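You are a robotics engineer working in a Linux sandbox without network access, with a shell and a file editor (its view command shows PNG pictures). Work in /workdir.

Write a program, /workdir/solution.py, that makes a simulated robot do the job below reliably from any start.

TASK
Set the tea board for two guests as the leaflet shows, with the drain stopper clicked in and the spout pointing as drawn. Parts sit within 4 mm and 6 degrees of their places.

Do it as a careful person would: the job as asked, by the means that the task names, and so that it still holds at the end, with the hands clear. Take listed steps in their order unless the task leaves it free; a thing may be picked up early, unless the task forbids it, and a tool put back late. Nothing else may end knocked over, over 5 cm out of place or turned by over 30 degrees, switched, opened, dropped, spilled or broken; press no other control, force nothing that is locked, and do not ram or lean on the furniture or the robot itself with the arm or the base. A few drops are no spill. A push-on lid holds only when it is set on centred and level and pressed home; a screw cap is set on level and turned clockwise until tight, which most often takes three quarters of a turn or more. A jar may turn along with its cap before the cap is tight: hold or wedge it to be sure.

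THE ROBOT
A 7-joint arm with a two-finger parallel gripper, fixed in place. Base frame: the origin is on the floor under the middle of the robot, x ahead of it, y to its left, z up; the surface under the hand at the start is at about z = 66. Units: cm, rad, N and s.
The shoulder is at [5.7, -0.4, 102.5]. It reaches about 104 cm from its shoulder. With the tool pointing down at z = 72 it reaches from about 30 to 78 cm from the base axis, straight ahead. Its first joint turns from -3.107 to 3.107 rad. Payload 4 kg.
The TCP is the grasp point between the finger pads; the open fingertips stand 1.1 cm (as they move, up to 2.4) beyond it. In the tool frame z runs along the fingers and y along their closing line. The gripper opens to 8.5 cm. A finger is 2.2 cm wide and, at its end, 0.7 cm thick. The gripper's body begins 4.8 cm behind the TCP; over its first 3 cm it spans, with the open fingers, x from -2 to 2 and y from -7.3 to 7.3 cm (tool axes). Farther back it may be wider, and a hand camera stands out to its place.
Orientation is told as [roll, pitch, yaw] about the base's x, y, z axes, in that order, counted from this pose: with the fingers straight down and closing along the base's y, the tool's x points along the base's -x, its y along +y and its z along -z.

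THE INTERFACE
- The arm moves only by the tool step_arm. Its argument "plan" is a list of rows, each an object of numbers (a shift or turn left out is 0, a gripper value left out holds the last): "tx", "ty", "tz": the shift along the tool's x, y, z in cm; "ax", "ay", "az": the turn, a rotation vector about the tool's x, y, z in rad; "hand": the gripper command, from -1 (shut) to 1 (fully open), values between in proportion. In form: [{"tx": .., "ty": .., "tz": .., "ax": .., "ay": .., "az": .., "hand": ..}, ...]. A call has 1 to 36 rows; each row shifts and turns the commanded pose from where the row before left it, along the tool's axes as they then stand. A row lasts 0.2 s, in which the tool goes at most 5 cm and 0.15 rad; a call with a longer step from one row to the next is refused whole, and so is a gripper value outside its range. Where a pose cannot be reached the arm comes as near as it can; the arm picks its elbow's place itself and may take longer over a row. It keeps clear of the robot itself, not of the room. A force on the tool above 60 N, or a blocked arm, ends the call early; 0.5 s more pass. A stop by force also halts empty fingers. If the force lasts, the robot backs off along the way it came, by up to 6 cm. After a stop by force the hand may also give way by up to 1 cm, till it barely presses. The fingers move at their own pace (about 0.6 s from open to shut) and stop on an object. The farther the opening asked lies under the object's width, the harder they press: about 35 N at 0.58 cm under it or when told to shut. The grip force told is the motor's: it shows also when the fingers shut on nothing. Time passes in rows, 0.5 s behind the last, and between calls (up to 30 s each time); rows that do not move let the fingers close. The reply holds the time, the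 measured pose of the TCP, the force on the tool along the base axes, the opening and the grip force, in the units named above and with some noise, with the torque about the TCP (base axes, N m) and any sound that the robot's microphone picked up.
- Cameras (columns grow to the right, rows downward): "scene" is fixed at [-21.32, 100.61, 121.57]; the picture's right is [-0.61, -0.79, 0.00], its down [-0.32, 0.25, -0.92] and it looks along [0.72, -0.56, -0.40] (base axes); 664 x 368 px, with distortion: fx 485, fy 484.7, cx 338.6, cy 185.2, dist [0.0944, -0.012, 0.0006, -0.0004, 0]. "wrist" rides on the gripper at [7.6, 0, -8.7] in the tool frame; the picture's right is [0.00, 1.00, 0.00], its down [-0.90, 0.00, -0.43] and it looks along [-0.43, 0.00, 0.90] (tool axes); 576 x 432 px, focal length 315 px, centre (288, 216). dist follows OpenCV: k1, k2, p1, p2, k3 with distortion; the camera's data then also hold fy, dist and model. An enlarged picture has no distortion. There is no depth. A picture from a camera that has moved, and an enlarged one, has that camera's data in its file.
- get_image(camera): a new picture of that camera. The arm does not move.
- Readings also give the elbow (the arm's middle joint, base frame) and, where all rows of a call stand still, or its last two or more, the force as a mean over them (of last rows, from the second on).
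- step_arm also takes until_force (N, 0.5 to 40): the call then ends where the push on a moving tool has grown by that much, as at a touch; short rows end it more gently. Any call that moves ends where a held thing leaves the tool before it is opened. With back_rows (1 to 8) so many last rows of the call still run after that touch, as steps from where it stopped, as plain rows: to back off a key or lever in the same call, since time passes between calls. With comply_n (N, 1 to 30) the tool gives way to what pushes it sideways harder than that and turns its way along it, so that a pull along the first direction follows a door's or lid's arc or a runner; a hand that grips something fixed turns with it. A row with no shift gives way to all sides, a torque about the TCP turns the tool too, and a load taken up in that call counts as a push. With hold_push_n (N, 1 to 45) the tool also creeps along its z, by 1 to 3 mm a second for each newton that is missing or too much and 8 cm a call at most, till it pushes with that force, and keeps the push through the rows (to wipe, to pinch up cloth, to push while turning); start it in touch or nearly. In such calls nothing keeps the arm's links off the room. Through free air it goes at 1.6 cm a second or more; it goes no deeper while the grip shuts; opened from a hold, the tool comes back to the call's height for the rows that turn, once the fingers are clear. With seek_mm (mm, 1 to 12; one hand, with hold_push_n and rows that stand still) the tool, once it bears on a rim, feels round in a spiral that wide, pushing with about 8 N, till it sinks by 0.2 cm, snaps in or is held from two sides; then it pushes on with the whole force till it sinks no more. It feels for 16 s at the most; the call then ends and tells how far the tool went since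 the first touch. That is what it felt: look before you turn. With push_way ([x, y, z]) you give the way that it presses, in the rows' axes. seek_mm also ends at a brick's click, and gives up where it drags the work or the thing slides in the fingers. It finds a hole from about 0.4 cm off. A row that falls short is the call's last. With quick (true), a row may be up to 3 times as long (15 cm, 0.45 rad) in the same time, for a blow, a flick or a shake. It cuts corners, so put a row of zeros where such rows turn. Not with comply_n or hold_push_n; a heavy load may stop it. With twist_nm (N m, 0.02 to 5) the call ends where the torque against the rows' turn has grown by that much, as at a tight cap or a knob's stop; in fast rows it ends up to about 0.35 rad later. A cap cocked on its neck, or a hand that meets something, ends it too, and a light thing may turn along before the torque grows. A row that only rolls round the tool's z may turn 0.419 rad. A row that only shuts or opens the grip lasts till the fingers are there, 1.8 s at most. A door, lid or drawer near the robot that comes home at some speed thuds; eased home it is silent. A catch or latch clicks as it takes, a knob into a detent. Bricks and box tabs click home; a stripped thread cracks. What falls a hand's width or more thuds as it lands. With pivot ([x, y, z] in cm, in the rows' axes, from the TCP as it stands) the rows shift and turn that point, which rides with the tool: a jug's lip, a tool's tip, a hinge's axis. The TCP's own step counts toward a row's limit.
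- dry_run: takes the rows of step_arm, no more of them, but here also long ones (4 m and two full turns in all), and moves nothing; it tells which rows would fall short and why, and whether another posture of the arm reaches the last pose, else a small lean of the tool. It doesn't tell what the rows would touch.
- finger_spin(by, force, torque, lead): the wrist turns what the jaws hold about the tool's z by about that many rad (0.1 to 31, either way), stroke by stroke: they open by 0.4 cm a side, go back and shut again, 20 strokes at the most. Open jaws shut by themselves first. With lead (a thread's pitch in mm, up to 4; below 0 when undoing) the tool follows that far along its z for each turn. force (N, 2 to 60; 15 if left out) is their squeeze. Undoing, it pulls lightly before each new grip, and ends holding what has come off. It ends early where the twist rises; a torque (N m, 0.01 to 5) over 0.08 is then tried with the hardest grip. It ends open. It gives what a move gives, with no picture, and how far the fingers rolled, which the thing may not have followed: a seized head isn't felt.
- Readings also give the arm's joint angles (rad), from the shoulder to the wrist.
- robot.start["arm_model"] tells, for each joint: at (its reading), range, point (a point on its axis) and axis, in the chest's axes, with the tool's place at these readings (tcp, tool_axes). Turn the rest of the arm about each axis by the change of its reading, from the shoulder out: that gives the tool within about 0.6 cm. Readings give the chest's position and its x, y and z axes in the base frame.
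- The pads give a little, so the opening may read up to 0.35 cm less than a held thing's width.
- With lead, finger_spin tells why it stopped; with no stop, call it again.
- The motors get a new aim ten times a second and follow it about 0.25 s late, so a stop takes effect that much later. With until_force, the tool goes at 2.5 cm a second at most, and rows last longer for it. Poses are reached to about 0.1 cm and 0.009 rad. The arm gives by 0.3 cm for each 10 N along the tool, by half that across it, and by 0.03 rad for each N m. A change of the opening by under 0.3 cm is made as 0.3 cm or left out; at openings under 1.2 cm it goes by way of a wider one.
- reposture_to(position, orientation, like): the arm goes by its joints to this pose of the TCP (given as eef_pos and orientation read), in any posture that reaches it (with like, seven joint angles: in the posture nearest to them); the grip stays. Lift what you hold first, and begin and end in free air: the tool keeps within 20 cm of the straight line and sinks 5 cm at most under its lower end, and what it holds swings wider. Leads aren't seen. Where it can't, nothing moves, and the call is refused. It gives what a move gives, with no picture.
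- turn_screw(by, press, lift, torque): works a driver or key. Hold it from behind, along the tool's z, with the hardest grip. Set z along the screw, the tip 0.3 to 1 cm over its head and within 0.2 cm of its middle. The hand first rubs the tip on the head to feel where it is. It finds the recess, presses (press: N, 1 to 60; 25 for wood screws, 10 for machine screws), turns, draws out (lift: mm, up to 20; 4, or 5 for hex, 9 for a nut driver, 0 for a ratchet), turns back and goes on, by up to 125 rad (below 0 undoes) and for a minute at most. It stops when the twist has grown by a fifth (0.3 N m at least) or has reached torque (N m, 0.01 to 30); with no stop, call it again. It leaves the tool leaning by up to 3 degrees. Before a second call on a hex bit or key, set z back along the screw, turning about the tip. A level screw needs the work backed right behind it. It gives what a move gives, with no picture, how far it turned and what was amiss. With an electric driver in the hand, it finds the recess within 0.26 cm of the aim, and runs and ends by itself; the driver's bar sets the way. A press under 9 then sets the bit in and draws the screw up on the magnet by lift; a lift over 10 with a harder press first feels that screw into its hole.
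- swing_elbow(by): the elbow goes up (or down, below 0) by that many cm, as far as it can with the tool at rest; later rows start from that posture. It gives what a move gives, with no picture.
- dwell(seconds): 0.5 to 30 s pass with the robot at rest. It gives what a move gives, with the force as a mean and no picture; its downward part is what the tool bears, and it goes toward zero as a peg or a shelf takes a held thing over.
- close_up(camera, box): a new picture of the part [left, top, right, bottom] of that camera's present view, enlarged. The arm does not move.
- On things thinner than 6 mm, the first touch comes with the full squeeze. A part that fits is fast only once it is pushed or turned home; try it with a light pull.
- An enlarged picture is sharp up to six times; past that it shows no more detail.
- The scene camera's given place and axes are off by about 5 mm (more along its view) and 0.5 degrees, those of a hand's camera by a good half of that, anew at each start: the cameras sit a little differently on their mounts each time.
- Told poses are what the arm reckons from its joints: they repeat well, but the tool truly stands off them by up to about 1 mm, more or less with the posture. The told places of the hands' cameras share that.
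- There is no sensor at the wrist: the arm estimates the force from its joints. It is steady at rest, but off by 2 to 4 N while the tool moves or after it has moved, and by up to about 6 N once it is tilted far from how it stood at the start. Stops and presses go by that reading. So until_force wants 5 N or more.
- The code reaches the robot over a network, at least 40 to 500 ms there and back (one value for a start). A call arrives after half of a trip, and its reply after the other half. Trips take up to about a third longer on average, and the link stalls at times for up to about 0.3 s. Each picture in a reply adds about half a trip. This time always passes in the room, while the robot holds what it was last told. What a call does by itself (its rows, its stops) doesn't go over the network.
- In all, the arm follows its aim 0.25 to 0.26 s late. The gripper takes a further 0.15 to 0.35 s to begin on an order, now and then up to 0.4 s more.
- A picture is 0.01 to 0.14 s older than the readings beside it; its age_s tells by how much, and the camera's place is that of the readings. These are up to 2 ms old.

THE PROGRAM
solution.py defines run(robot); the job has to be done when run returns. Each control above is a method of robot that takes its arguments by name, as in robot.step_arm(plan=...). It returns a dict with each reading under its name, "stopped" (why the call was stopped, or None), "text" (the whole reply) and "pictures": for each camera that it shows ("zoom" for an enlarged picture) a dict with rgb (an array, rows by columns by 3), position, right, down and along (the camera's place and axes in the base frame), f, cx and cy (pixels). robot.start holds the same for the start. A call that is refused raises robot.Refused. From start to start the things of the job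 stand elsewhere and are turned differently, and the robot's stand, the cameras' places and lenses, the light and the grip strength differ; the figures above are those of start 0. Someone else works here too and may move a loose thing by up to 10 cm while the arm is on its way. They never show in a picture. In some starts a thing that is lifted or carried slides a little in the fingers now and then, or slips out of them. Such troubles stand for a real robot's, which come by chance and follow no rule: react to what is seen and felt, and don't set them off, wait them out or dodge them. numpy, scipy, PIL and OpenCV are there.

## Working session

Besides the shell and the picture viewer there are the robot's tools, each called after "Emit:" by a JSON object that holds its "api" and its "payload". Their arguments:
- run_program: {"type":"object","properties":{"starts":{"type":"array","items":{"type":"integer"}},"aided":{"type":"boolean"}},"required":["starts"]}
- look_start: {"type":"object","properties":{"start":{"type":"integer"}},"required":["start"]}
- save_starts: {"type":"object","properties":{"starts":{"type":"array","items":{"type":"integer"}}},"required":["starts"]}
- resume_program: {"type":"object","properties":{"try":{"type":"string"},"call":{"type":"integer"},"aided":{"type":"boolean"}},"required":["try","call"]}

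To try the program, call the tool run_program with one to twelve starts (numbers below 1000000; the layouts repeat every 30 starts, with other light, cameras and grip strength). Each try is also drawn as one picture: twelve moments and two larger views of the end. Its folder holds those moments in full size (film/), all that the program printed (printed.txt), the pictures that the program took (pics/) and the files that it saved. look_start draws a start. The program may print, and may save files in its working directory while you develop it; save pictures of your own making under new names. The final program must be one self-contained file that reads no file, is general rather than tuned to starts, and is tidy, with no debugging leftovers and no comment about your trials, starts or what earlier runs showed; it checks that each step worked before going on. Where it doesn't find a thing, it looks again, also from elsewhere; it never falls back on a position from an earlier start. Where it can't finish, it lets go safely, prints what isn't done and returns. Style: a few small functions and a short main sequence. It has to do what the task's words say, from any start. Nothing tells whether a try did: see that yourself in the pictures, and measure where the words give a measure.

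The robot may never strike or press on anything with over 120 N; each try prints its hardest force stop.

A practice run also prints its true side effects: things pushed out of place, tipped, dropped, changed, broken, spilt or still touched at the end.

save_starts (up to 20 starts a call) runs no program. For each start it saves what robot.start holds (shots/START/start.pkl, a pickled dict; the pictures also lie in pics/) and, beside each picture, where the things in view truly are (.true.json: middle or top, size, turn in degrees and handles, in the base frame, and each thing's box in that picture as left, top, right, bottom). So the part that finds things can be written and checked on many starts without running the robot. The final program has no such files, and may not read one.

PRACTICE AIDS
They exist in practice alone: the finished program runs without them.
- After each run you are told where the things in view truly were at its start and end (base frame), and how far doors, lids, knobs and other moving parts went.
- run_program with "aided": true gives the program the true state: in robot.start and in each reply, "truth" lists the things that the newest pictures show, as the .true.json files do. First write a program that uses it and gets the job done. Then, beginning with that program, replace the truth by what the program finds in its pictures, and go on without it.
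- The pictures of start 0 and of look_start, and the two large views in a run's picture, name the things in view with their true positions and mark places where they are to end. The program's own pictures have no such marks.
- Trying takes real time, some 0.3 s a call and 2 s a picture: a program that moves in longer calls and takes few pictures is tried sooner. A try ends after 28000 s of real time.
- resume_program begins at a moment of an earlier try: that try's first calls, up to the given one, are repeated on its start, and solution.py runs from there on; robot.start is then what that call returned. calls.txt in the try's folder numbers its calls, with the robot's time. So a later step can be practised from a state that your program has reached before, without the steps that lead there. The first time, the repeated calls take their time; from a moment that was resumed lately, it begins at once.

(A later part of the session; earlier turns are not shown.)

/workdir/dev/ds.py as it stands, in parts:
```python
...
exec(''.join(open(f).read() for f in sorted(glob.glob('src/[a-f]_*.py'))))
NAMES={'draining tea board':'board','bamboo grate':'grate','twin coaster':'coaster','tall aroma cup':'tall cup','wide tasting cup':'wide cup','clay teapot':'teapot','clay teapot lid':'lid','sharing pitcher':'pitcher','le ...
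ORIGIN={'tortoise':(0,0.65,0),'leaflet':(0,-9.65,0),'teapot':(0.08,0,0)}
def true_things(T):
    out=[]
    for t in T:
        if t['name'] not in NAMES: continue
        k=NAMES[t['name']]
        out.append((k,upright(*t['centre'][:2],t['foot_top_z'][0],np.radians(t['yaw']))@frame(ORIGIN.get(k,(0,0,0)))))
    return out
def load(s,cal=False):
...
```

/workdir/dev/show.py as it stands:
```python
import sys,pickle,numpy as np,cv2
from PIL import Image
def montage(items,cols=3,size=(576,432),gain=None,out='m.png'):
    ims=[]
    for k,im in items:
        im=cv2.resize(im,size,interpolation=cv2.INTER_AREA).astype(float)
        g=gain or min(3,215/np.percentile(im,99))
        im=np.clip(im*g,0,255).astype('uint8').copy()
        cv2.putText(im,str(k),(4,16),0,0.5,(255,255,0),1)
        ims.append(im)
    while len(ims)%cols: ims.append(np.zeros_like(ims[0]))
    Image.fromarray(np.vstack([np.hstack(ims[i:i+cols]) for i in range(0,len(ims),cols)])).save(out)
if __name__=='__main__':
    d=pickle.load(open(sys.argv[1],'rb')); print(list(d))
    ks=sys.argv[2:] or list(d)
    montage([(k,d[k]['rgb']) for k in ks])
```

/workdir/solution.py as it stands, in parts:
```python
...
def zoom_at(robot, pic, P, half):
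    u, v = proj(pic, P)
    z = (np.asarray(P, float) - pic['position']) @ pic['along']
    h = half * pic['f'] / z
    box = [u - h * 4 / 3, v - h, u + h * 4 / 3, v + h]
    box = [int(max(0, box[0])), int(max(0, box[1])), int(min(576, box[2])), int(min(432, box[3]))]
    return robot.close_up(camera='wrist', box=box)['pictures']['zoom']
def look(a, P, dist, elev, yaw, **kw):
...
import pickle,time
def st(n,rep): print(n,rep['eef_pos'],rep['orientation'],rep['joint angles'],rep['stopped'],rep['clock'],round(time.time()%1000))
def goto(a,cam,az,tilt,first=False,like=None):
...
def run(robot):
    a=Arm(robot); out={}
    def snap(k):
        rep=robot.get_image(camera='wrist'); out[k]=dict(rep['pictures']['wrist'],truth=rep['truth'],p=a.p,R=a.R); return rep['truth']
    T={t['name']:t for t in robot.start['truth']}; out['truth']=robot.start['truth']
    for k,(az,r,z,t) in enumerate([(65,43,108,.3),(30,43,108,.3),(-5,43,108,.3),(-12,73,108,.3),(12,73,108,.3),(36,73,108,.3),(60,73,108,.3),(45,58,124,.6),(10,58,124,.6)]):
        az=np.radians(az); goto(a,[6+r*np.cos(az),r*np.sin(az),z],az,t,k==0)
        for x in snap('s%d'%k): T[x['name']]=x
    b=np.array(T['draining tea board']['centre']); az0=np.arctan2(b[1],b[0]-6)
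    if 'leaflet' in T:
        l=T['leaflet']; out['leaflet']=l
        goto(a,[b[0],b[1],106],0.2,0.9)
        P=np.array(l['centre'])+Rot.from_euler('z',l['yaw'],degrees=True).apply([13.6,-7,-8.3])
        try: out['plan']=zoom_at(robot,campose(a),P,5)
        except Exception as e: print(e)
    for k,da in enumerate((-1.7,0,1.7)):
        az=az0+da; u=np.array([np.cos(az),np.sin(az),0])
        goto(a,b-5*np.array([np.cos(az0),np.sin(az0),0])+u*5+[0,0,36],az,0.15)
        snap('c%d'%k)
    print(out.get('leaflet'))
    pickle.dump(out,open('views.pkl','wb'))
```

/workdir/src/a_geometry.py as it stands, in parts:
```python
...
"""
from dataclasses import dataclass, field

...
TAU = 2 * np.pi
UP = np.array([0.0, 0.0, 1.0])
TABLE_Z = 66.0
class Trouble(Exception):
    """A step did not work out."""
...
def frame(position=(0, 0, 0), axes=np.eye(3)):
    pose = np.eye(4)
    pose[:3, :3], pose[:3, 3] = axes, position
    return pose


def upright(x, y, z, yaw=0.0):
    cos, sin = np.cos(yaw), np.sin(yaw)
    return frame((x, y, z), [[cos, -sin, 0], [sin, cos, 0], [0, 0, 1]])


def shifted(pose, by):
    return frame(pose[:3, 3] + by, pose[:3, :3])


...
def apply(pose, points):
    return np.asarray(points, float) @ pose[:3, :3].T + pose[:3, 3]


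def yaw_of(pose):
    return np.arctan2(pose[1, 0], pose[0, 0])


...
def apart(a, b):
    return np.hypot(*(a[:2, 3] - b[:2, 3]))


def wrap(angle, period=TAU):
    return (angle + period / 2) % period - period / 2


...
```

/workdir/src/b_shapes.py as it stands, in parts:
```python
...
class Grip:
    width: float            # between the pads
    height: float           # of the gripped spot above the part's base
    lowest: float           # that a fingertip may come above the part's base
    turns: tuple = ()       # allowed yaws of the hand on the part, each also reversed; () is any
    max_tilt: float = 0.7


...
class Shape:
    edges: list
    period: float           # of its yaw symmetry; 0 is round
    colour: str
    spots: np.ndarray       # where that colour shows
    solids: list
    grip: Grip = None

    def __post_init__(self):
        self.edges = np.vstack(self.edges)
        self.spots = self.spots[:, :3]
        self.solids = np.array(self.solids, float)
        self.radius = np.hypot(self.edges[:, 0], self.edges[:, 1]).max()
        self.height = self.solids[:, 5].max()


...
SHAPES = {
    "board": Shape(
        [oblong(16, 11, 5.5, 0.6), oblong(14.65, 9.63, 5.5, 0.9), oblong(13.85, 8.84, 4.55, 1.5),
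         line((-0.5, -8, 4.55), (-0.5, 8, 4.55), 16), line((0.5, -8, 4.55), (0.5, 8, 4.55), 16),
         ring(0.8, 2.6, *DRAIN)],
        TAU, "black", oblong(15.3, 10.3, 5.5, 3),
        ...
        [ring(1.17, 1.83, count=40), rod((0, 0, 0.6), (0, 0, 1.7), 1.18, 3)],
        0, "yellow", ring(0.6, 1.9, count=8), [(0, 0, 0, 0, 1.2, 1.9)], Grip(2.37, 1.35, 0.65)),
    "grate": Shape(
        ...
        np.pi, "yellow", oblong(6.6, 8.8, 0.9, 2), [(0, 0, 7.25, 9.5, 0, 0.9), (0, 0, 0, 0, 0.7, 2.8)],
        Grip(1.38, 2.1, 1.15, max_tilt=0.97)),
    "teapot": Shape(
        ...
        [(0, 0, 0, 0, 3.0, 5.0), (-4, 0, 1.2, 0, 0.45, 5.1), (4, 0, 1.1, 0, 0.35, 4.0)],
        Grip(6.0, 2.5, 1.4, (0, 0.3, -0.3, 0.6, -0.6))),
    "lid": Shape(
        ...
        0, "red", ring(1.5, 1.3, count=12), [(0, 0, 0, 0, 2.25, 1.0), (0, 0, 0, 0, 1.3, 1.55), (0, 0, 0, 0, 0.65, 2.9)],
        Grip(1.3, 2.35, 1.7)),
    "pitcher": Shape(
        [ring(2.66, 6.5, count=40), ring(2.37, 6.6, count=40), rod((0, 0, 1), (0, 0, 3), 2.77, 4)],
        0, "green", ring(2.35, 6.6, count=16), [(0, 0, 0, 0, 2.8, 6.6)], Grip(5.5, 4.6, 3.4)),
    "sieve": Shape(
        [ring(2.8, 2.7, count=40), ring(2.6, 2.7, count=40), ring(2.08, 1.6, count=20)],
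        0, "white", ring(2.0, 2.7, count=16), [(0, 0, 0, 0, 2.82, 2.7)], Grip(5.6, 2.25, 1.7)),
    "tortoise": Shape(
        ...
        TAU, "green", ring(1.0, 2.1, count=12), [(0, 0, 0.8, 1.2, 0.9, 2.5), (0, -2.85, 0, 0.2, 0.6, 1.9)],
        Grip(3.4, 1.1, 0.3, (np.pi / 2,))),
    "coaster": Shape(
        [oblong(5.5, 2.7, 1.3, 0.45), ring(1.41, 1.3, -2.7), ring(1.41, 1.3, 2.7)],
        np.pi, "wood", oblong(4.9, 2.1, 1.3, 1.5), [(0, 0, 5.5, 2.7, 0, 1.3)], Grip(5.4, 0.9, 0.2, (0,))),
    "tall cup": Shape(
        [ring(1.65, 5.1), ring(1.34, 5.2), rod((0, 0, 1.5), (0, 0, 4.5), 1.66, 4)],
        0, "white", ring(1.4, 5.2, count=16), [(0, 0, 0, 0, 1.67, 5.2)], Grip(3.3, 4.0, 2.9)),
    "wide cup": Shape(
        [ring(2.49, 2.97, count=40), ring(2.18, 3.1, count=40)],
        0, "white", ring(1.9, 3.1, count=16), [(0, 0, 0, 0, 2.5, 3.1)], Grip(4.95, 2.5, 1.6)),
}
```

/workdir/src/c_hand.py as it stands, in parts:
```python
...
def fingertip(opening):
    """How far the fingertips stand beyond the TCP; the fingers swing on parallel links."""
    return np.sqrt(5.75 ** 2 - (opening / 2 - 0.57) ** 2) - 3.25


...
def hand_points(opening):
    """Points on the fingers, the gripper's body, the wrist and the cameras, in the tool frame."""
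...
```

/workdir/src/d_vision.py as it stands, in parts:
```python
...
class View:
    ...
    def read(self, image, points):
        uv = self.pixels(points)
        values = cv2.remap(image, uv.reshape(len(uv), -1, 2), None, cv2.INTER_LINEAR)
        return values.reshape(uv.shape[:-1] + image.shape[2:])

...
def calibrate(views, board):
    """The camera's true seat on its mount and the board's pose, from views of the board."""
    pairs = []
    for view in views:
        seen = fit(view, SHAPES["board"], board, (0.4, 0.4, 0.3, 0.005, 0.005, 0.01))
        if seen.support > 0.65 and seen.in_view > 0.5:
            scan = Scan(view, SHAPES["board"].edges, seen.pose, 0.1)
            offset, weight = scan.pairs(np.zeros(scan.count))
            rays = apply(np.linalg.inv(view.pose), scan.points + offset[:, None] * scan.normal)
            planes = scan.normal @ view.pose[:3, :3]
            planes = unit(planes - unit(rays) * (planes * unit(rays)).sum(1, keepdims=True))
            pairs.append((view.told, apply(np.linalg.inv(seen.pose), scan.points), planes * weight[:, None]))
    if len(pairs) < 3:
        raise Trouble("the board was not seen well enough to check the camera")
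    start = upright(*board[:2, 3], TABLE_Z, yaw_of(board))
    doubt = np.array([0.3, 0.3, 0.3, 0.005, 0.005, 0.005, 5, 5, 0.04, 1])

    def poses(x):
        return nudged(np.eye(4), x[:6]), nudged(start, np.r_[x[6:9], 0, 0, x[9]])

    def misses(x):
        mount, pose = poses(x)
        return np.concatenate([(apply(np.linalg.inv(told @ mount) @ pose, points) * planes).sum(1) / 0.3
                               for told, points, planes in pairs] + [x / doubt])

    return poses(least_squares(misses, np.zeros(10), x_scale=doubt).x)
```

```bash
cd /workdir && python - <<'E'
import re
s=open('src/b_shapes.py').read()
s=s.rstrip('\n')+'''


@dataclass(eq=False)
class Thing:
    kind: str
    pose: np.ndarray

    @property
    def shape(self):
        return SHAPES[self.kind]

    def points(self):
        """Points on its edges and under them on its base."""
        edges = self.shape.edges[::3, :3]
        return apply(self.pose, np.vstack([edges, edges * (1, 1, 0)]))


def clearance(points, things, floating=False):
    """From each point to the nearest thing; things that are not floating reach down to the floor."""
    least = np.full(points.shape[:-1], 99.0)
    for thing in things:
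        x, y, z = np.moveaxis((points - thing.pose[:3, 3]) @ thing.pose[:3, :3], -1, 0)
        for mid_x, mid_y, half_x, half_y, radius, top in thing.shape.solids:
            beside = box_distance(abs(x - mid_x) - half_x, abs(y - mid_y) - half_y) - radius
            least = np.minimum(least, box_distance(beside, np.maximum(z - top, -z) if floating else z - top))
    return least


def box_distance(a, b):
    return np.hypot(np.maximum(a, 0), np.maximum(b, 0)) + np.minimum(np.maximum(a, b), 0)


'''
open('src/b_shapes.py','w').write(s)
E
cat > src/f_arm.py <<'E'
# ---------------------------------------------------------------- the arm

SHOULDER = np.array([6.0, 0.0, 102.5])
UPPER_ARM, FOREARM, HAND_LENGTH = 42.08, 31.43, 30.95
FINGERS_DOWN = np.diag([-1.0, 1.0, -1.0])
LONGEST_REACH = 72.6        # from the shoulder to the wrist, with the elbow still a little bent
LOOSE_TOP = TABLE_Z + 6.6   # no loose part stands higher


def hand_axes(azimuth, tilt):
    """The hand with its camera toward the azimuth and its fingers leaning that way by tilt."""
    return Rotation.from_euler("yz", [tilt, azimuth + np.pi]).as_matrix() @ FINGERS_DOWN


def wrist_of(hand):
    return hand[..., :3, 3] - HAND_LENGTH * hand[..., :3, 2] - SHOULDER


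def heading_of(point):
    return np.arctan2(point[1] - SHOULDER[1], point[0] - SHOULDER[0])


def strain(hands):
    """How awkward these hand poses are with the elbow up; infinite where they are out of reach."""
    wrist = wrist_of(hands)
    reach = np.linalg.norm(wrist, axis=1)
    elbow = np.arccos(np.clip((reach ** 2 - UPPER_ARM ** 2 - FOREARM ** 2) / (2 * UPPER_ARM * FOREARM), -1, 1))
    pitch = np.arcsin(wrist[:, 2] / reach) - np.arcsin(np.minimum(UPPER_ARM * np.sin(elbow) / reach, 1))
    heading = np.arctan2(wrist[:, 1], wrist[:, 0])
    forearm = Rotation.from_euler("yz", np.c_[np.pi / 2 - pitch, heading]).as_matrix()
    local = np.swapaxes(forearm, 1, 2) @ hands[:, :3, :3]
    bend = np.arccos(np.clip(local[:, 2, 2], -1, 1))
    swivel = np.arctan2(local[:, 1, 2], local[:, 0, 2])
    twist = np.arctan2(-local[:, 2, 1], local[:, 2, 0])
    cost = (6 * np.maximum(0.65 - elbow, 0) + 0.12 * twist ** 2 + 0.1 * swivel ** 2
            + 4 * np.maximum(0.3 - bend, 0) + 3 * np.maximum(bend - 1.7, 0))
    fits = (reach < LONGEST_REACH) & (elbow < 2.35) & (bend < 1.95) & (abs(twist) < 2.75) & (abs(swivel) < 2.6)
    return np.where(fits, cost, np.inf)


def drawn_in(hand):
    """The pose, moved level toward the shoulder if it is too far out."""
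    wrist = wrist_of(hand)
    radius = np.hypot(*wrist[:2])
    excess = max(0.0, radius - np.sqrt(LONGEST_REACH ** 2 - wrist[2] ** 2))
    return shifted(hand, -excess / radius * wrist * (1, 1, 0))


def arc(start, end, pull):
    """Poses from start to end round the shoulder, pulled in halfway, that never overwind the wrist."""
    ends = []
    for hand in (start, end):
        wrist = wrist_of(hand)
        heading, azimuth = np.arctan2(wrist[1], wrist[0]), np.arctan2(hand[0, 1], -hand[1, 1])
        rest = Rotation.from_matrix(hand_axes(azimuth, 0).T @ hand[:3, :3]).as_rotvec()
        ends.append(np.r_[heading, np.hypot(*wrist[:2]), hand[2, 3], wrap(azimuth - heading), rest])
    change = ends[1] - ends[0]
    length = np.linalg.norm(change[:3] * (70, 1, 1)) + 2 * pull + 20 * np.linalg.norm(change[4:])
    count = 1 + int(max(length / 4.2, (abs(change[0] + change[3]) + np.linalg.norm(change[4:])) / 0.135))
    poses = []
    for share in np.linspace(0, 1, count + 1):
        heading, radius, z, turn, *rest = ends[0] + share * change
        radius -= pull * np.sin(np.pi * share)
        axes = hand_axes(heading + turn, 0) @ Rotation.from_rotvec(rest).as_matrix()
        x, y, _ = SHOULDER + radius * np.array([np.cos(heading), np.sin(heading), 0]) + HAND_LENGTH * axes[:, 2]
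        poses.append(drawn_in(frame((x, y, z), axes)))
    return poses


def route(start, end, body, things):
    """The lowest way from start up, across and down to end on which the body's points stay clear."""
    def raised(hand, level):
        return shifted(hand, UP * max(0.0, level - apply(hand, body)[:, 2].min()))

    for lift, pull in sorted(product(range(0, 28, 2), (0, 8, 16)), key=lambda way: way[0] + way[1] / 2):
        level = LOOSE_TOP + 1.5 + lift
        poses = arc(raised(start, level), raised(end, level), pull)
        points = np.array([apply(hand, body) for hand in poses])
        if points[..., 2].min() > LOOSE_TOP + 1 and clearance(points, things).min() > 2:
            return poses + [end]
    raise Trouble("there is no clear way for the hand")


def rows_along(start, poses, stride):
    rows = []
    for last, goal in zip([start] + poses, poses):
        axes, shift = last[:3, :3], goal[:3, 3] - last[:3, 3]
        turn = Rotation.from_matrix(axes.T @ goal[:3, :3]).as_rotvec()
        count = int(np.ceil(max(np.linalg.norm(shift), np.linalg.norm(turn) * 32) / stride - 1e-3))
        for _ in range(count):
            step = np.r_[shift @ axes, turn] / count
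            rows.append(dict(zip(("tx", "ty", "tz", "ax", "ay", "az"), step.tolist())))
            axes = axes @ Rotation.from_rotvec(turn / count).as_matrix()
    return rows or [{}]


class Arm:
    def __init__(self, robot):
        self.robot = robot
        self.note(robot.start)

    def note(self, reply):
        axes = Rotation.from_euler("xyz", reply["orientation"]).as_matrix() @ FINGERS_DOWN
        self.pose, self.opening = frame(reply["eef_pos"], axes), reply["gripper_width"]
        return reply

    def step(self, rows, **options):
        return self.note(self.robot.step_arm(plan=rows, **options))

    def follow(self, poses, stride=4.7, **options):
        """Goes through the poses; tells whether it got to the last without a stop."""
        rows = rows_along(self.pose, poses, stride)
        for first in range(0, len(rows), 36):
            if self.step(rows[first:first + 36], **options)["stopped"]:
                return False
        return np.linalg.norm(self.pose[:3, 3] - poses[-1][:3, 3]) < 1

    def rise(self, height, stride=1.5):
        return self.follow([drawn_in(shifted(self.pose, UP * height))], stride)

    def set_opening(self, width):
        self.step([{"hand": float(np.clip(2 * width / FULL_OPENING - 1, -1, 1))}])

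    def reposture(self, hand):
        """Goes there by the joints, to the posture with the elbow up."""
        wrist = wrist_of(hand)
        self.note(self.robot.reposture_to(
            position=hand[:3, 3].tolist(),
            orientation=Rotation.from_matrix(hand[:3, :3] @ FINGERS_DOWN).as_euler("xyz").tolist(),
            like=[float(np.arctan2(wrist[1], wrist[0])), 0.5, 0, 1.4, 0, 1.0, 0]))


E
cat > src/g_grasp.py <<'E'
# ---------------------------------------------------------------- choosing a grasp

TILTS = (0, 0.15, 0.3, 0.45, 0.58, 0.7, 0.79, 0.88, 0.97, -0.15, -0.3, -0.45)
ALL_TURNS = np.arange(36) * TAU / 36


def hand_on_part(grip, turn, tilt):
    """The hand's pose in the frame of the part that it holds."""
    axes, sin = hand_axes(turn, tilt), np.sin(tilt)
    depth = (grip.height - grip.lowest - (1.1 - 0.6 * abs(sin)) * abs(sin)) / np.cos(tilt)
    return frame(grip.height * UP + axes @ (0.6 * sin, 0, min(depth, 1.6) - fingertip(grip.width)), axes)


def pose_costs(hands, opening, things):
    """Strain plus crowding for each hand pose, from which the hand must also be able to rise."""
    lifted = hands.copy()
    lifted[:, 2, 3] += 6
    costs = np.maximum(strain(hands), strain(lifted))
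    usable = np.isfinite(costs)
    points = np.swapaxes(hands[usable, :3, :3] @ hand_points(opening).T + hands[usable, :3, 3:], 1, 2)
    for thing in things:
        near = points[:, points[..., 2].min(0, initial=999) < thing.pose[2, 3] + thing.shape.height + 1.5]
        if near.size and apart(thing.pose, hands[0]) < thing.shape.radius + 32:
            gap = clearance(near, [thing]).min(1)
            costs[usable] += np.where(gap < 0.12, np.inf, 2.5 * np.maximum(1.3 - gap, 0) ** 2)
    return costs


def like_turns(shape):
    """The turns that leave a shape looking the same."""
    return np.arange(0, TAU - 0.01, shape.period) if shape.period else ALL_TURNS


def choose_grasp(part, target, things):
    """Cost, hand pose in the part's frame and opening of the best grasp for getting it to the target."""
    grip, best = part.shape.grip, (np.inf, None, None)
    turns = np.r_[grip.turns, np.add(grip.turns, np.pi)] if grip.turns else ALL_TURNS
    alike = abs(wrap(turns[:, None] - turns, part.shape.period or 1e-3)) < 1e-2
    others = [thing for thing in things if thing is not part]
    for tilt in (tilt for tilt in TILTS if tilt <= grip.max_tilt):
        holds = np.array([hand_on_part(grip, turn, tilt) for turn in turns])
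        there = pose_costs(target @ holds, grip.width + RELEASE_GAP, others + [Thing(part.kind, target)])
        there = np.where(alike, there, np.inf).min(1)
        for gap, extra in ((1.8, 0.0), (1.0, 1.5)):
            opening = min(grip.width + gap, FULL_OPENING)
            costs = pose_costs(part.pose @ holds, opening, things) + there + extra + 2.5 * tilt ** 2 + 0.5 * abs(tilt)
            if costs.min() < best[0]:
                best = (costs.min(), holds[costs.argmin()], opening)
    return best


def choose_release(part, hold, target, things):
    """The target, turned to the one of its like poses that suits the hand best."""
    targets = np.array([target @ upright(0, 0, 0, turn) for turn in like_turns(part.shape)])
    costs = pose_costs(targets @ hold, part.shape.grip.width + RELEASE_GAP, [thing for thing in things if thing is not part])
    return targets[costs.argmin()] if np.isfinite(costs.min()) else None


RELEASE_GAP = 1.1

E
sed -i 's/^from dataclasses import dataclass, field/from dataclasses import dataclass\nfrom itertools import product/' src/a_geometry.py
cat > dev/t_plan.py <<'E'
from ds import *
import json
exec(open('src/g_grasp.py').read())
def truth(s):
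    T={}
    for f in sorted(glob.glob(f'shots/{s}/**/*.true.json',recursive=True)):
        for t in json.load(open(f))['things']: T[t['name'],round(t['centre'][0]),round(t['centre'][1])]=t
    return [Thing(k,p) for k,p in true_things(T.values())]
STEPS=[('stopper',7.5,3,2.1),('grate',-7.3,0,4.6),('grate',7.3,0,4.6),('teapot',-7.5,5.2,5.5),('tortoise',11.3,5.5,5.5),('pitcher',4,5.5,5.5),('lid',-7.5,5.2,10),('sieve',4,5.5,10.6),('coaster',-7.3,-5.6,5.5),('coaster',7.3,-5.6,5.5),('wide cup',-4.6,-5.6,6.5),('wide cup',10,-5.6,6.5),('tall cup',-10,-5.6,6.5),('tall cup',4.6,-5.6,6.5)]
for s in range(20):
    W=truth(s); b=[t for t in W if t.kind=='board'][0]
    if not any(t.kind=='leaflet' for t in W): W.append(Thing('leaflet',upright(b.pose[0,3]+16.5,b.pose[1,3]+3,66,-np.pi/2)))
    done=[]; out=[]; t0=time.time()
    for k,x,y,z in STEPS:
        tg=b.pose@upright(x,y,z)
        opts=[(choose_grasp(p,tg,W),p) for p in W if p.kind==k and p not in done]
        (c,h,o),p=min(opts,key=lambda x:x[0][0])
        if h is None: out.append(k+' NONE')
        else:
            hand=p.pose@h; tilt=np.arcsin(h[2,0]); az=wrap(np.arctan2(hand[0,1],-hand[1,1])-heading_of(hand[:3,3]))
            out.append(f"{k[:4]} {c:.1f}/{tilt:.1f}/{az:.1f}"+('n' if o<p.shape.grip.width+1.5 else ''))
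        p.pose=tg; done.append(p)
    print(s,' '.join(out),round(time.time()-t0))
E
export OMP_NUM_THREADS=1; python dev/t_plan.py
```

```text
0 stop 2.7/0.0/0.0 grat 5.0/0.1/-0.3 grat 7.0/0.6/0.0 teap 2.5/0.3/0.7 tort 6.0/0.0/0.0 pitc 2.2/0.1/0.0 lid 5.4/0.3/0.9 siev 2.7/0.1/-0.5 coas 6.9/0.0/1.1 coaster NONE wide 2.0/0.0/-0.1 wide 2.0/0.0/-0.1 tall 2.1/0.1/-0.0 tall 2.0/0.0/-0.1 3
1 stop 2.8/-0.1/0.2 grat 5.1/0.1/0.4 grat 6.2/0.5/0.0 teap 2.2/0.1/0.7 tort 5.9/0.0/1.7 pitc 2.1/0.0/-0.1 lid 4.9/-0.1/-0.1 siev 2.6/-0.1/-0.0 coas 6.9/0.0/1.4 coaster NONE wide 2.0/0.0/-0.1 wide 2.0/0.0/-0.2 tall 1.9/0.0/-0.0 tall 2.0/0.0/0.1 3
2 stop 3.0/0.0/1.3 grat 5.1/0.1/0.5 grat 5.4/0.3/-0.3 teap 1.9/0.0/0.9 tort 5.8/0.0/0.2 pitc 2.1/0.0/0.0 lid 4.7/-0.1/0.0 siev 2.6/-0.1/0.0 coas 6.9/0.0/1.4 coas 8.3/0.1/-0.1 wide 2.1/-0.1/0.2 wide 2.4/-0.2/1.9 tall 1.9/0.0/-0.0 tall 2.0/0.0/-0.1 3
3 stop 2.8/0.0/-0.1 grat 4.9/0.0/0.5 grat 6.2/0.4/0.1 teap 2.1/0.1/0.7 tort 5.7/0.1/0.1 pitc 2.1/0.0/0.1 lid 4.4/0.1/0.1 siev 2.6/-0.1/0.0 coas 7.0/0.0/1.4 coaster NONE wide 2.0/0.0/-0.3 wide 2.1/0.0/-1.2 tall 1.9/0.0/0.1 tall 2.0/0.0/0.1 4
4 stop 2.8/-0.1/0.0 grat 5.1/0.1/0.4 grat 7.9/0.7/-0.1 teap 2.1/0.1/0.7 tort 5.6/0.0/0.7 pitc 2.1/0.0/0.1 lid 5.3/0.1/-1.4 siev 2.8/0.0/-0.0 coas 6.9/0.0/1.4 coas 7.4/-0.1/-1.2 wide 2.0/0.0/-0.0 wide cup NONE tall 1.9/0.0/0.0 tall 2.1/0.2/-0.1 3
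5 stop 3.4/-0.3/-2.1 grat 5.0/0.1/0.0 grat 5.0/0.2/-0.0 teap 2.0/0.0/1.1 tort 5.5/0.0/0.4 pitc 2.1/0.0/-0.0 lid 4.5/-0.1/0.1 siev 2.6/-0.2/-0.0 coas 7.0/0.0/1.5 coas 8.9/0.3/0.2 wide 2.0/0.0/-0.0 wide 2.1/-0.2/0.0 tall 2.0/0.0/-0.0 tall 2.0/0.0/-0.4 3
6 stop 2.7/0.0/-0.0 grat 5.4/0.1/-0.4 grate NONE teap 2.7/0.3/0.7 tort 6.1/0.1/1.0 pitc 2.2/0.2/0.1 lid 5.5/0.3/1.3 siev 2.6/0.1/0.0 coas 7.0/0.0/1.3 coaster NONE wide 2.0/0.0/0.0 wide 2.0/0.0/-0.0 tall 2.1/0.2/0.1 tall 2.0/0.0/0.1 3
7 stop 2.8/-0.1/0.0 grat 5.1/0.1/0.4 grate NONE teap 2.1/0.1/0.5 tort 6.0/0.0/1.9 pitc 2.2/0.0/0.0 lid NONE siev 2.8/0.0/0.1 coas 6.8/0.0/1.2 coaster NONE wide 2.0/0.0/0.0 wide 2.1/0.0/-1.1 tall 2.0/0.0/-0.6 tall 3.0/0.5/-0.0 3
8 stop 2.9/0.0/1.3 grat 5.3/0.3/0.4 grat 6.5/0.4/-0.0 teap 3.6/0.1/2.5 tort 5.6/0.0/-0.4 pitc 2.1/0.0/-0.0 lid 5.3/0.1/0.4 siev 2.8/0.1/-0.7 coas 6.9/0.0/1.2 coas 8.9/0.6/0.7 wide 2.0/0.0/-0.0 wide 2.1/0.0/-1.0 tall 1.9/0.0/0.0 tall 2.0/0.0/0.1 3
9 stop 4.3/0.5/0.7 grat 5.1/0.1/-0.4 grat 6.5/0.6/0.3 teap 2.4/-0.1/1.7 tort 6.2/0.2/-1.6 pitc 2.1/0.0/-0.1 lid 4.4/-0.1/-0.0 siev 2.7/-0.1/-0.0 coaster NONE coas 8.1/-0.5/-1.8 wide 2.3/0.0/0.0 wide 3.0/0.3/1.3 tall 2.0/0.0/-0.1 tall 2.5/0.3/-0.6 3
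10 stop 2.8/-0.2/0.5 grat 4.9/0.0/0.4 grat 6.3/0.5/0.2 teap 1.9/0.0/0.7 tort 6.3/0.0/2.5 pitc 2.1/0.0/-0.1 lid 4.6/-0.1/-0.1 siev 2.6/-0.1/-0.0 coas 7.1/-0.1/-1.4 coas 6.9/0.0/1.3 wide 2.0/0.0/-0.4 wide 2.1/-0.1/-0.3 tall 1.9/0.0/0.1 tall 2.1/0.0/-1.1 3
11 stop 2.8/-0.2/-0.1 grat 5.1/0.0/0.6 grat 6.2/0.5/0.2 teap 1.9/0.0/1.0 tort 5.6/0.0/0.5 pitc 2.2/0.2/-0.1 lid 4.7/-0.1/-0.1 siev 2.6/-0.1/0.1 coas 6.9/0.0/-1.4 coas 7.1/0.1/0.9 wide 2.0/0.0/-0.5 wide 2.1/-0.1/-0.0 tall 1.9/0.0/-0.0 tall 2.0/0.0/-0.1 3
12 stop 2.8/0.0/0.7 grat 6.0/0.5/0.4 grat 6.7/0.6/0.0 teap 2.5/0.3/0.8 tort 6.8/-0.3/0.2 pitc 2.2/0.1/0.1 lid 5.5/0.3/1.1 siev 2.6/0.1/0.0 coas 7.0/0.0/-1.6 coaster NONE wide 2.0/0.0/-0.0 wide 2.0/0.0/-0.5 tall 2.0/0.0/0.0 tall 2.0/0.0/-0.0 3
13 stop 2.7/0.0/0.0 grat 5.3/0.3/0.4 grat 6.7/0.6/-0.1 teap 2.1/0.1/0.6 tort 5.6/0.0/1.0 pitc 2.5/0.3/-0.1 lid 4.4/0.2/0.0 siev 2.8/-0.1/-0.1 coas 7.3/0.0/1.5 coas 7.1/0.0/1.6 wide 2.0/0.0/0.2 wide 2.0/0.0/-0.3 tall 2.0/0.0/-0.1 tall 2.0/0.0/-0.6 3
14 stop 2.7/0.0/0.3 grat 5.3/0.3/0.3 grat 6.8/0.6/-0.1 teap 2.8/0.3/0.5 tort 5.9/0.0/1.8 pitc 2.2/0.1/0.0 lid 5.5/0.3/1.3 siev 2.6/0.1/-0.4 coas 7.0/0.0/1.3 coaster NONE wide 2.0/0.0/-0.0 wide 2.0/0.0/-0.1 tall 2.1/0.1/-0.0 tall 2.0/0.0/0.1 3
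15 stop 3.1/-0.3/-0.0 grat 4.9/0.0/0.4 grat 6.3/0.5/-0.1 teap 1.9/0.0/1.0 tort 6.5/-0.1/0.2 pitc 2.1/0.0/0.1 lid 4.4/-0.1/0.1 siev 2.6/-0.1/-0.1 coas 7.0/0.0/1.5 coas 8.4/0.1/0.1 wide 2.1/-0.1/-0.0 wide 2.1/-0.1/-0.7 tall 1.9/0.0/0.0 tall 2.0/0.0/0.0 3
16 stop 2.8/0.0/-0.0 grat 5.0/0.1/-0.2 grat 5.4/0.3/-0.3 teap 2.2/0.1/0.6 tort 6.4/0.0/-0.3 pitc 2.5/0.3/0.3 lid 4.4/0.1/0.0 siev 2.6/-0.1/-0.1 coaster NONE coas 7.0/0.0/1.4 wide 2.0/0.0/-0.0 wide 2.1/0.1/-0.2 tall 1.9/0.0/0.0 tall 2.1/-0.1/-0.0 3
17 stop 2.7/0.0/0.1 grat 5.4/0.3/0.2 grat 6.0/0.5/0.2 teap 2.2/0.1/1.0 tortoise NONE pitc 2.2/0.0/0.0 lid 4.7/0.1/-0.6 siev 2.6/0.1/-0.0 coas 7.5/-0.1/-1.7 coaster NONE wide 2.0/0.0/-0.1 wide 2.0/0.0/-0.3 tall 2.0/0.0/-0.0 tall 2.0/0.0/-0.5 3
18 stop 7.0/0.4/1.1 grat 5.0/0.1/0.2 grat 7.3/0.6/0.2 teap 2.5/0.3/0.7 tort 5.7/0.0/-1.3 pitc 2.2/0.1/-0.1 lid 5.5/0.3/1.2 siev 2.8/0.2/0.6 coas 6.9/0.1/0.0 coas 6.9/0.0/1.3 wide 2.0/0.0/-0.0 wide 2.0/0.0/-0.0 tall 2.1/0.2/-0.0 tall 2.0/0.0/-0.5 3
19 stop 2.9/-0.1/0.6 grat 4.9/0.0/0.4 grat 6.0/0.5/-0.0 teap 2.5/-0.1/1.8 tort 6.0/0.0/0.4 pitc 2.1/0.0/0.1 lid 4.4/-0.2/-0.0 siev 2.6/-0.1/0.1 coas 6.8/0.0/-0.7 coas 7.3/0.1/1.4 wide 2.0/0.0/0.1 wide 2.8/-0.3/0.3 tall 2.0/0.0/0.0 tall 2.2/0.1/0.6 3
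```

```bash
cd /workdir && export OMP_NUM_THREADS=1 && python - <<'E'
import sys; sys.path.insert(0,'dev')
from ds import *
for s in range(10):
    d=pickle.load(open(f'runs/009_start{s}/views.pkl','rb'))
    tr=dict(true_things([t for t in d['truth'] if t['name']!='leaflet']+[d['leaflet']]))
    print(s,tr['board'][:2,3],tr['leaflet'][:2,3].round(1),(tr['leaflet'][:2,3]-tr['board'][:2,3]).round(1),round(np.degrees(yaw_of(tr['leaflet']))))
E
ls runs; ls runs/00[1-8]*/ | head -60
```

```text
0 [60.5 42. ] [85.1 40.9] [24.6 -1.1] -90
1 [55.5 37. ] [76.1 47. ] [20.6 10. ] -81
2 [55.5 32. ] [77.8 40.5] [22.3  8.5] -82
3 [55.5 37. ] [76.6 43.8] [21.1  6.8] -83
4 [55.5 42. ] [81.8 48.3] [26.3  6.3] -87
5 [55.5 27. ] [72.4 36.6] [16.9  9.6] -89
6 [60.5 42. ] [79.3 51. ] [18.8  9. ] -86
7 [55.5 42. ] [79.4 52.3] [23.9 10.3] -79
8 [60.5 37. ] [81.5 40.5] [21.   3.5] -78
9 [60.3 39.9] [81.3 41.3] [21.   1.4] -88
002_start1
003_start0
004_start0
005_start0
006_start0
007_start0
008_start0
009_start0
009_start1
009_start2
009_start3
009_start4
009_start5
009_start6
009_start7
009_start8
009_start9
runs/002_start1/:
pics

runs/003_start0/:
calls.txt
film
film.png
pics
printed.txt
solution.py

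runs/004_start0/:
calls.txt
film
film.png
pics
printed.txt
solution.py

runs/005_start0/:
calls.txt
cell1.png
cell2.png
cell3.png
cell4.png
cell5.png
cell6.png
cell7.png
cell8.png
cell9.png
film
film.png
pics
printed.txt
solution.py

runs/006_start0/:
calls.txt
film
film.png
pics
printed.txt
solution.py
views.pkl

runs/007_start0/:
calls.txt
film
film.png
pics
printed.txt
solution.py
views.pkl

runs/008_start0/:
calls.txt
film
film.png
pics
printed.txt
```

```bash
cd /workdir && python - <<'E'
s=open('src/b_shapes.py').read()
s=s.replace('''    turns: tuple = ()       # allowed yaws of the hand on the part, each also reversed; () is any
    max_tilt: float = 0.7
''','''    turn: float = None      # of the hand on the part, also reversed; None is any
    max_tilt: float = 0.7
    y: float = 0.0          # of the gripped spot
    cost: float = 0.0
''')
s=s.replace("    grip: Grip = None\n","    grips: list = ()\n")
s=s.replace("Grip(2.37, 1.35, 0.65))","[Grip(2.37, 1.35, 0.65)])")
s=s.replace("Grip(1.38, 2.1, 1.15, max_tilt=0.97))","[Grip(1.38, 2.1, 1.15, max_tilt=0.97)])")
s=s.replace("Grip(6.0, 2.5, 1.4, (0, 0.3, -0.3, 0.6, -0.6)))","[Grip(6.0, 2.5, 1.4)])")
s=s.replace("Grip(1.3, 2.35, 1.7))","[Grip(1.3, 2.35, 1.7)])")
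s=s.replace("Grip(5.5, 4.6, 3.4))","[Grip(5.5, 4.6, 3.4)])")
s=s.replace("Grip(5.6, 2.25, 1.7))","[Grip(5.6, 2.25, 1.7)])")
s=s.replace("Grip(3.4, 1.1, 0.3, (np.pi / 2,)))","[Grip(3.4, 1.1, 0.3, np.pi / 2), Grip(5.8, 1.3, 0.3, 0.0, y=-0.65, cost=5)])")
s=s.replace("Grip(5.4, 0.9, 0.2, (0,)))","\n        [Grip(5.4, 0.9, 0.25, 0.0), Grip(5.4, 1.1, 0.65, 0.0, max_tilt=0.3, cost=4)])").replace("1.3)], \n","1.3)],\n")
s=s.replace("Grip(3.3, 4.0, 2.9))","[Grip(3.3, 4.0, 2.9)])")
s=s.replace("Grip(4.95, 2.5, 1.6))","[Grip(4.95, 2.5, 1.6)])")
open('src/b_shapes.py','w').write(s)
E
cat > src/g_grasp.py <<'E'
# ---------------------------------------------------------------- choosing a grasp

TILTS = (0, 0.15, 0.3, 0.45, 0.58, 0.7, 0.79, 0.88, 0.97, -0.15, -0.3, -0.45, -0.6)
ALL_TURNS = np.arange(36) * TAU / 36
GAPS = ((1.8, 0.0), (1.1, 1.0), (0.7, 4.0))     # of the open fingers over the part's width, and its cost
RELEASE_GAP = 1.0


@dataclass
class Grasp:
    cost: float
    part: Thing
    grip: Grip
    hand: np.ndarray        # its pose in the part's frame
    opening: float


def hand_on_part(grip, turn, tilt):
    """The hand's pose in the part's frame, with the pads' lowest corner near the gripped spot."""
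    axes, sin = hand_axes(turn, tilt), np.sin(tilt)
    depth = (grip.height - grip.lowest - (1.1 - 0.6 * abs(sin)) * abs(sin)) / np.cos(tilt)
    return frame((0, grip.y, grip.height) + axes @ (0.6 * sin, 0, min(depth, 1.6) - fingertip(grip.width)), axes)


def pose_costs(hands, opening, things):
    """Strain plus crowding for each hand pose, from which the hand must also be able to rise."""
    lifted = hands.copy()
    lifted[:, 2, 3] += 6
    costs = np.maximum(strain(hands), strain(lifted))
    usable = np.isfinite(costs)
    points = np.swapaxes(hands[usable, :3, :3] @ hand_points(opening).T + hands[usable, :3, 3:], 1, 2)
    for thing in things:
        near = points[:, points[..., 2].min(0, initial=999) < thing.pose[2, 3] + thing.shape.height + 1.5]
        if near.size and apart(thing.pose, hands[0]) < thing.shape.radius + 32:
            gap = clearance(near, [thing]).min(1)
            costs[usable] += np.where(gap < 0.12, np.inf, 2.5 * np.maximum(1.3 - gap, 0) ** 2)
    return costs


def like_turns(period):
    return np.arange(0, TAU - 0.01, period) if period else ALL_TURNS


def choose_grasp(part, target, period, things):
    """The best grasp for getting the part to the target, whose yaw repeats with the period."""
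    best = Grasp(np.inf, part, None, None, None)
    others = [thing for thing in things if thing is not part]
    for grip, tilt in product(part.shape.grips, TILTS):
        if abs(tilt) > grip.max_tilt or grip.cost + 2.5 * tilt ** 2 > best.cost:
            continue
        turns = ALL_TURNS + (grip.turn or 0)
        hands = np.array([hand_on_part(grip, turn, tilt) for turn in turns])
        there = pose_costs(target @ hands, grip.width + RELEASE_GAP, others)
        there = np.min([np.roll(there, round(turn / ALL_TURNS[1])) for turn in like_turns(period)], 0)
        every = 1 if grip.turn is None else len(turns) // 2
        for gap, extra in GAPS:
            opening = min(grip.width + gap, FULL_OPENING)
            costs = pose_costs(part.pose @ hands[::every], opening, things) + there[::every]
            costs += grip.cost + extra + 2.5 * tilt ** 2 + 0.5 * abs(tilt)
            if costs.min() < best.cost:
                best = Grasp(costs.min(), part, grip, hands[::every][costs.argmin()], opening)
    return best


def choose_release(grasp, target, period, things):
    """The target, turned by the multiple of the period that suits the hand best."""
    others = [thing for thing in things if thing is not grasp.part]
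    targets = np.array([target @ upright(0, 0, 0, turn) for turn in like_turns(period)])
    costs = pose_costs(targets @ grasp.hand, grasp.grip.width + RELEASE_GAP, others)
    return targets[costs.argmin()]


E
cat > dev/t_plan.py <<'E'
from ds import *
import json
exec(open('src/g_grasp.py').read())
def truth(s):
    T={}
    for f in sorted(glob.glob(f'shots/{s}/**/*.true.json',recursive=True)):
        for t in json.load(open(f))['things']: T[t['name'],round(t['centre'][0]),round(t['centre'][1])]=t
    T=list(T.values())
    if s<10: T=[t for t in T if t['name']!='leaflet']+[pickle.load(open(f'runs/009_start{s}/views.pkl','rb'))['leaflet']]
    W=[Thing(k,p) for k,p in true_things(T)]; b=[t for t in W if t.kind=='board'][0]
    if not any(t.kind=='leaflet' for t in W): W.append(Thing('leaflet',upright(b.pose[0,3]+21,b.pose[1,3]+7,66,-np.pi/2)))
    return W,b
STEPS=[('stopper',7.5,3,2.1),('grate',-7.3,0,4.6),('grate',7.3,0,4.6),('teapot',-7.5,5.2,5.5),('tortoise',11.3,5.5,5.5),('pitcher',4,5.5,5.5),('lid',-7.5,5.2,10),('sieve',4,5.5,10.6),('coaster',-7.3,-5.6,5.5),('coaster',7.3,-5.6,5.5),('wide cup',-4.6,-5.6,6.5),('wide cup',10,-5.6,6.5),('tall cup',-10,-5.6,6.5),('tall cup',4.6,-5.6,6.5)]
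if __name__=='__main__':
  for s in range(20):
    W,b=truth(s)
    done=[]; out=[]; t0=time.time()
    for k,x,y,z in STEPS:
        tg=b.pose@upright(x,y,z)
        g=min([choose_grasp(p,tg,p.shape.period,W) for p in W if p.kind==k and p not in done],key=lambda g:g.cost); p=g.part; tag=''
        if g.hand is None:
            g=choose_grasp(p,tg,0,W); tag='ANY'
        if g.hand is None: out.append(k+' NONE %s'%p.pose[:2,3])
        else:
            hand=p.pose@g.hand; tilt=np.arcsin(g.hand[2,0]); az=wrap(np.arctan2(hand[0,1],-hand[1,1])-heading_of(hand[:3,3]))
            if abs(tilt)>0.4 or tag or g.grip.cost or g.opening<g.grip.width+1.5 or abs(az)>2: out.append(f"{k} {tag} c{g.cost:.1f}/t{tilt:.2f}/a{az:.1f}/g{g.opening-g.grip.width:.1f}/{g.grip.cost}")
        p.pose=tg; done.append(p)
    print(s,' | '.join(out),round(time.time()-t0))
E
export OMP_NUM_THREADS=1; python dev/t_plan.py
```

```text
0 grate  c4.4/t0.58/a0.0/g1.8/0.0 | coaster NONE [79.2 20.4] 4
1 grate  c3.6/t0.45/a0.0/g1.8/0.0 4
2  4
3 grate  c3.6/t0.45/a0.1/g1.8/0.0 4
4 grate  c5.3/t0.70/a-0.1/g1.8/0.0 | wide cup  c1.7/t0.45/a0.0/g1.8/0.0 4
5 stopper  c2.0/t-0.30/a-2.1/g1.8/0.0 4
6 grate ANY c6.0/t0.79/a0.1/g1.8/0.0 4
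7 grate ANY c5.2/t0.79/a-0.1/g1.8/0.0 | tall cup  c1.5/t0.45/a-0.0/g1.8/0.0 4
8 grate  c3.9/t0.45/a-0.0/g1.8/0.0 | teapot  c1.5/t0.30/a2.2/g1.8/0.0 | coaster  c6.8/t-0.60/a-2.5/g1.8/0.0 4
9 grate  c3.9/t0.58/a0.3/g1.8/0.0 | coaster  c10.8/t0.00/a1.3/g1.8/4 | coaster  c6.3/t-0.45/a-1.8/g1.8/0.0 4
10 grate  c3.7/t0.45/a0.2/g1.8/0.0 | tortoise  c5.0/t0.00/a2.5/g1.8/0.0 4
11 grate  c3.6/t0.45/a0.2/g1.8/0.0 4
12 grate  c3.4/t0.45/a0.4/g1.8/0.0 | grate  c4.1/t0.58/a0.0/g1.8/0.0 | coaster  c6.8/t-0.60/a-2.4/g1.8/0.0 4
13 grate  c4.1/t0.58/a-0.1/g1.8/0.0 4
14 grate  c4.2/t0.58/a-0.1/g1.8/0.0 | coaster  c12.6/t0.45/a-1.1/g1.1/0.0 4
15 grate  c3.8/t0.45/a-0.1/g1.8/0.0 4
16 coaster  c10.9/t0.00/a1.4/g1.8/4 4
17 grate  c3.4/t0.45/a0.2/g1.8/0.0 | tortoise  c13.0/t0.58/a-0.9/g1.8/5 | coaster NONE [79.   2.5] 4
18 grate  c4.7/t0.58/a0.2/g1.8/0.0 4
19 grate  c3.5/t0.45/a-0.0/g1.8/0.0 4
```

```bash
cd /workdir && cat > dev/phys.py <<'E'
# ---- development only: physics test driven by the truth
import pickle
NAMES={'draining tea board':'board','bamboo grate':'grate','twin coaster':'coaster','tall aroma cup':'tall cup','wide tasting cup':'wide cup','clay teapot':'teapot','clay teapot lid':'lid','sharing pitcher':'pitcher','leaf sieve':'sieve','clay tortoise':'tortoise','drain stopper':'stopper','leaflet':'leaflet'}
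ORIGIN={'tortoise':(0,0.65,0),'leaflet':(0,-9.65,0),'teapot':(0.08,0,0)}
def true_things(T):
    return [Thing(NAMES[t['name']],upright(*t['centre'][:2],t['foot_top_z'][0],np.radians(t['yaw']))@frame(ORIGIN.get(NAMES[t['name']],(0,0,0)))) for t in T if t['name'] in NAMES]
STEPS=[('stopper',7.5,3,2.1),('grate',-7.3,0,4.6),('grate',7.3,0,4.6),('teapot',-7.5,5.2,5.5),('tortoise',11.3,5.5,5.5),('pitcher',4,5.5,5.5),('lid',-7.5,5.2,10),('sieve',4,5.5,10.6),('coaster',-7.3,-5.6,5.5),('coaster',7.3,-5.6,5.5),('wide cup',-4.6,-5.6,6.5),('wide cup',10,-5.6,6.5),('tall cup',-10,-5.6,6.5),('tall cup',4.6,-5.6,6.5)]
LOG=[]
def run(robot):
    try: run2(robot)
    finally: pickle.dump(LOG,open('log.pkl','wb'))
def run2(robot):
    np.set_printoptions(precision=2,suppress=True)
    f=open('dev.txt','w')
    def say(*a): print(*a,file=f,flush=True)
    arm=Arm(robot); W=true_things(robot.start['truth']); b=[t for t in W if t.kind=='board'][0]
    if not any(t.kind=='leaflet' for t in W): W.append(Thing('leaflet',upright(b.pose[0,3]+21,b.pose[1,3]+7,66,-np.pi/2)))
    def snap(tag,part=None):
        r=arm.note(robot.get_image(camera='wrist'))
        LOG.append(dict(tag=tag,pic=r['pictures']['wrist'],hand=arm.pose,opening=arm.opening,truth=r['truth']))
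        if part is not None:
            c=[(t,raw) for t,raw in zip(true_things(r['truth']),[x for x in r['truth'] if x['name'] in NAMES]) if t.kind==part.kind]
            if not c: say('   ',tag,'not seen'); return None
            t,raw=min(c,key=lambda x:apart(x[0].pose,part.pose))
            say('   ',tag,'true-expected',t.pose[:3,3]-part.pose[:3,3],'yaw',round(np.degrees(wrap(yaw_of(t.pose)-yaw_of(part.pose),part.shape.period or 1e-3)),1),'tilt',raw['tilt'],raw['foot_top_z'],r['joint angles'])
            return t.pose
    def travel(goal,grasp=None):
        body=hand_points(arm.opening); things=W
        if grasp: body=np.vstack([body,apply(np.linalg.inv(grasp.hand),Thing(grasp.part.kind,np.eye(4)).points())]); things=[t for t in W if t is not grasp.part]
        if not arm.follow(route(arm.pose,goal,body,things)): say('   SHORT',arm.pose[:3,3]-goal[:3,3],last[0]['text'])
    last=[None]; old=arm.note
    def note(r): last[0]=r; return old(r)
    arm.note=note
    h=heading_of(b.pose[:3,3])
    arm.reposture(frame(b.pose[:3,3]+(0,0,30),hand_axes(h,0.15)))
    for k,da in enumerate((-1.7,0,1.7)):
        az=h+da; R=hand_axes(az,.15)
        travel(frame(b.pose[:3,3]+[5*(np.cos(az)-np.cos(h)),5*(np.sin(az)-np.sin(h)),38.7]-R@CAMERA_PLACE,R)); snap('cal')
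    done=[]
    for k,x,y,z in STEPS:
        tg=b.pose@upright(x,y,z); period=SHAPES[k].period
        for attempt in range(3):
            g=min([choose_grasp(p,tg,period,W) for p in W if p.kind==k and p not in done],key=lambda g:g.cost); p=g.part
            if g.hand is None: period=0; g=choose_grasp(p,tg,0,W)
            if g.hand is None: break
            say(k,'tilt',round(np.arcsin(g.hand[2,0]),2),'t',last[0]['clock'])
            hand=p.pose@g.hand
            arm.set_opening(8.5)
            travel(shifted(hand,-hand[:3,2]*11))
            seen=snap('before '+k,p)
            if seen is None: continue
            if not p.shape.period: seen=frame(seen[:3,3],p.pose[:3,:3])
            moved=apart(seen,p.pose); p.pose=seen
            if moved<1: break
        if g.hand is None: say(k,'NONE'); done.append(p); continue
        hand=p.pose@g.hand
        arm.set_opening(g.opening)
        arm.follow([shifted(hand,UP*7),shifted(hand,UP*3)],3)
        ok=arm.follow([hand],0.5,until_force=10)
        say('    at grasp',ok,arm.pose[:3,3]-hand[:3,3],last[0]['force'],last[0]['stopped'])
        arm.set_opening(0); say('    width',arm.opening,last[0]['finger_force'],last[0]['force'])
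        g.hand=np.linalg.inv(p.pose)@arm.pose
        ok=arm.rise(4,1.0); p.pose=arm.pose@np.linalg.inv(g.hand)
        say('    lifted',ok,arm.opening,last[0]['stopped']); snap('lifted '+k,p)
        tg=choose_release(g,tg,period,W)
        travel(shifted(tg,UP*3)@g.hand,g); p.pose=arm.pose@np.linalg.inv(g.hand)
        seen=snap('hover '+k,p)
        if seen is not None: g.hand=np.linalg.inv(frame(seen[:3,3],p.pose[:3,:3]))@arm.pose
        arm.follow([shifted(tg,UP*1.4)@g.hand],1.5); f0=np.array(last[0]['force'])
        ok=arm.follow([shifted(tg,-UP*0.8)@g.hand],0.15,until_force=6)
        say('    touch',(arm.pose@np.linalg.inv(g.hand))[:3,3]-tg[:3,3],f0,last[0]['force'],last[0]['stopped'])
        if k=='stopper':
            r=arm.step([{}]*10,hold_push_n=28,seek_mm=4,push_way=(-UP@arm.pose[:3,:3]).tolist()); say(r['text'])
            say('    pushed',(arm.pose@np.linalg.inv(g.hand))[:3,3]-tg[:3,3])
        r=arm.step([{}]*2); say('    still',(arm.pose@np.linalg.inv(g.hand))[:3,3]-tg[:3,3],r['force'])
        arm.set_opening(g.grip.width+RELEASE_GAP); say('    open',(arm.pose@np.linalg.inv(g.hand))[:3,3]-tg[:3,3],last[0]['force'],arm.opening)
        arm.rise(5,1.0); arm.set_opening(8.5); p.pose=tg; hand=tg@g.hand
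        travel(shifted(hand,-hand[:3,2]*11))
        seen=snap('after '+k,p); done.append(p)
E
cat > dev/build.sh <<'E'
#!/bin/bash
cd /workdir
cat src/[a-z]_*.py "$@" > solution.py
E
chmod +x dev/build.sh; dev/build.sh dev/phys.py; python -c "import solution"
```

```text
(no output)
```

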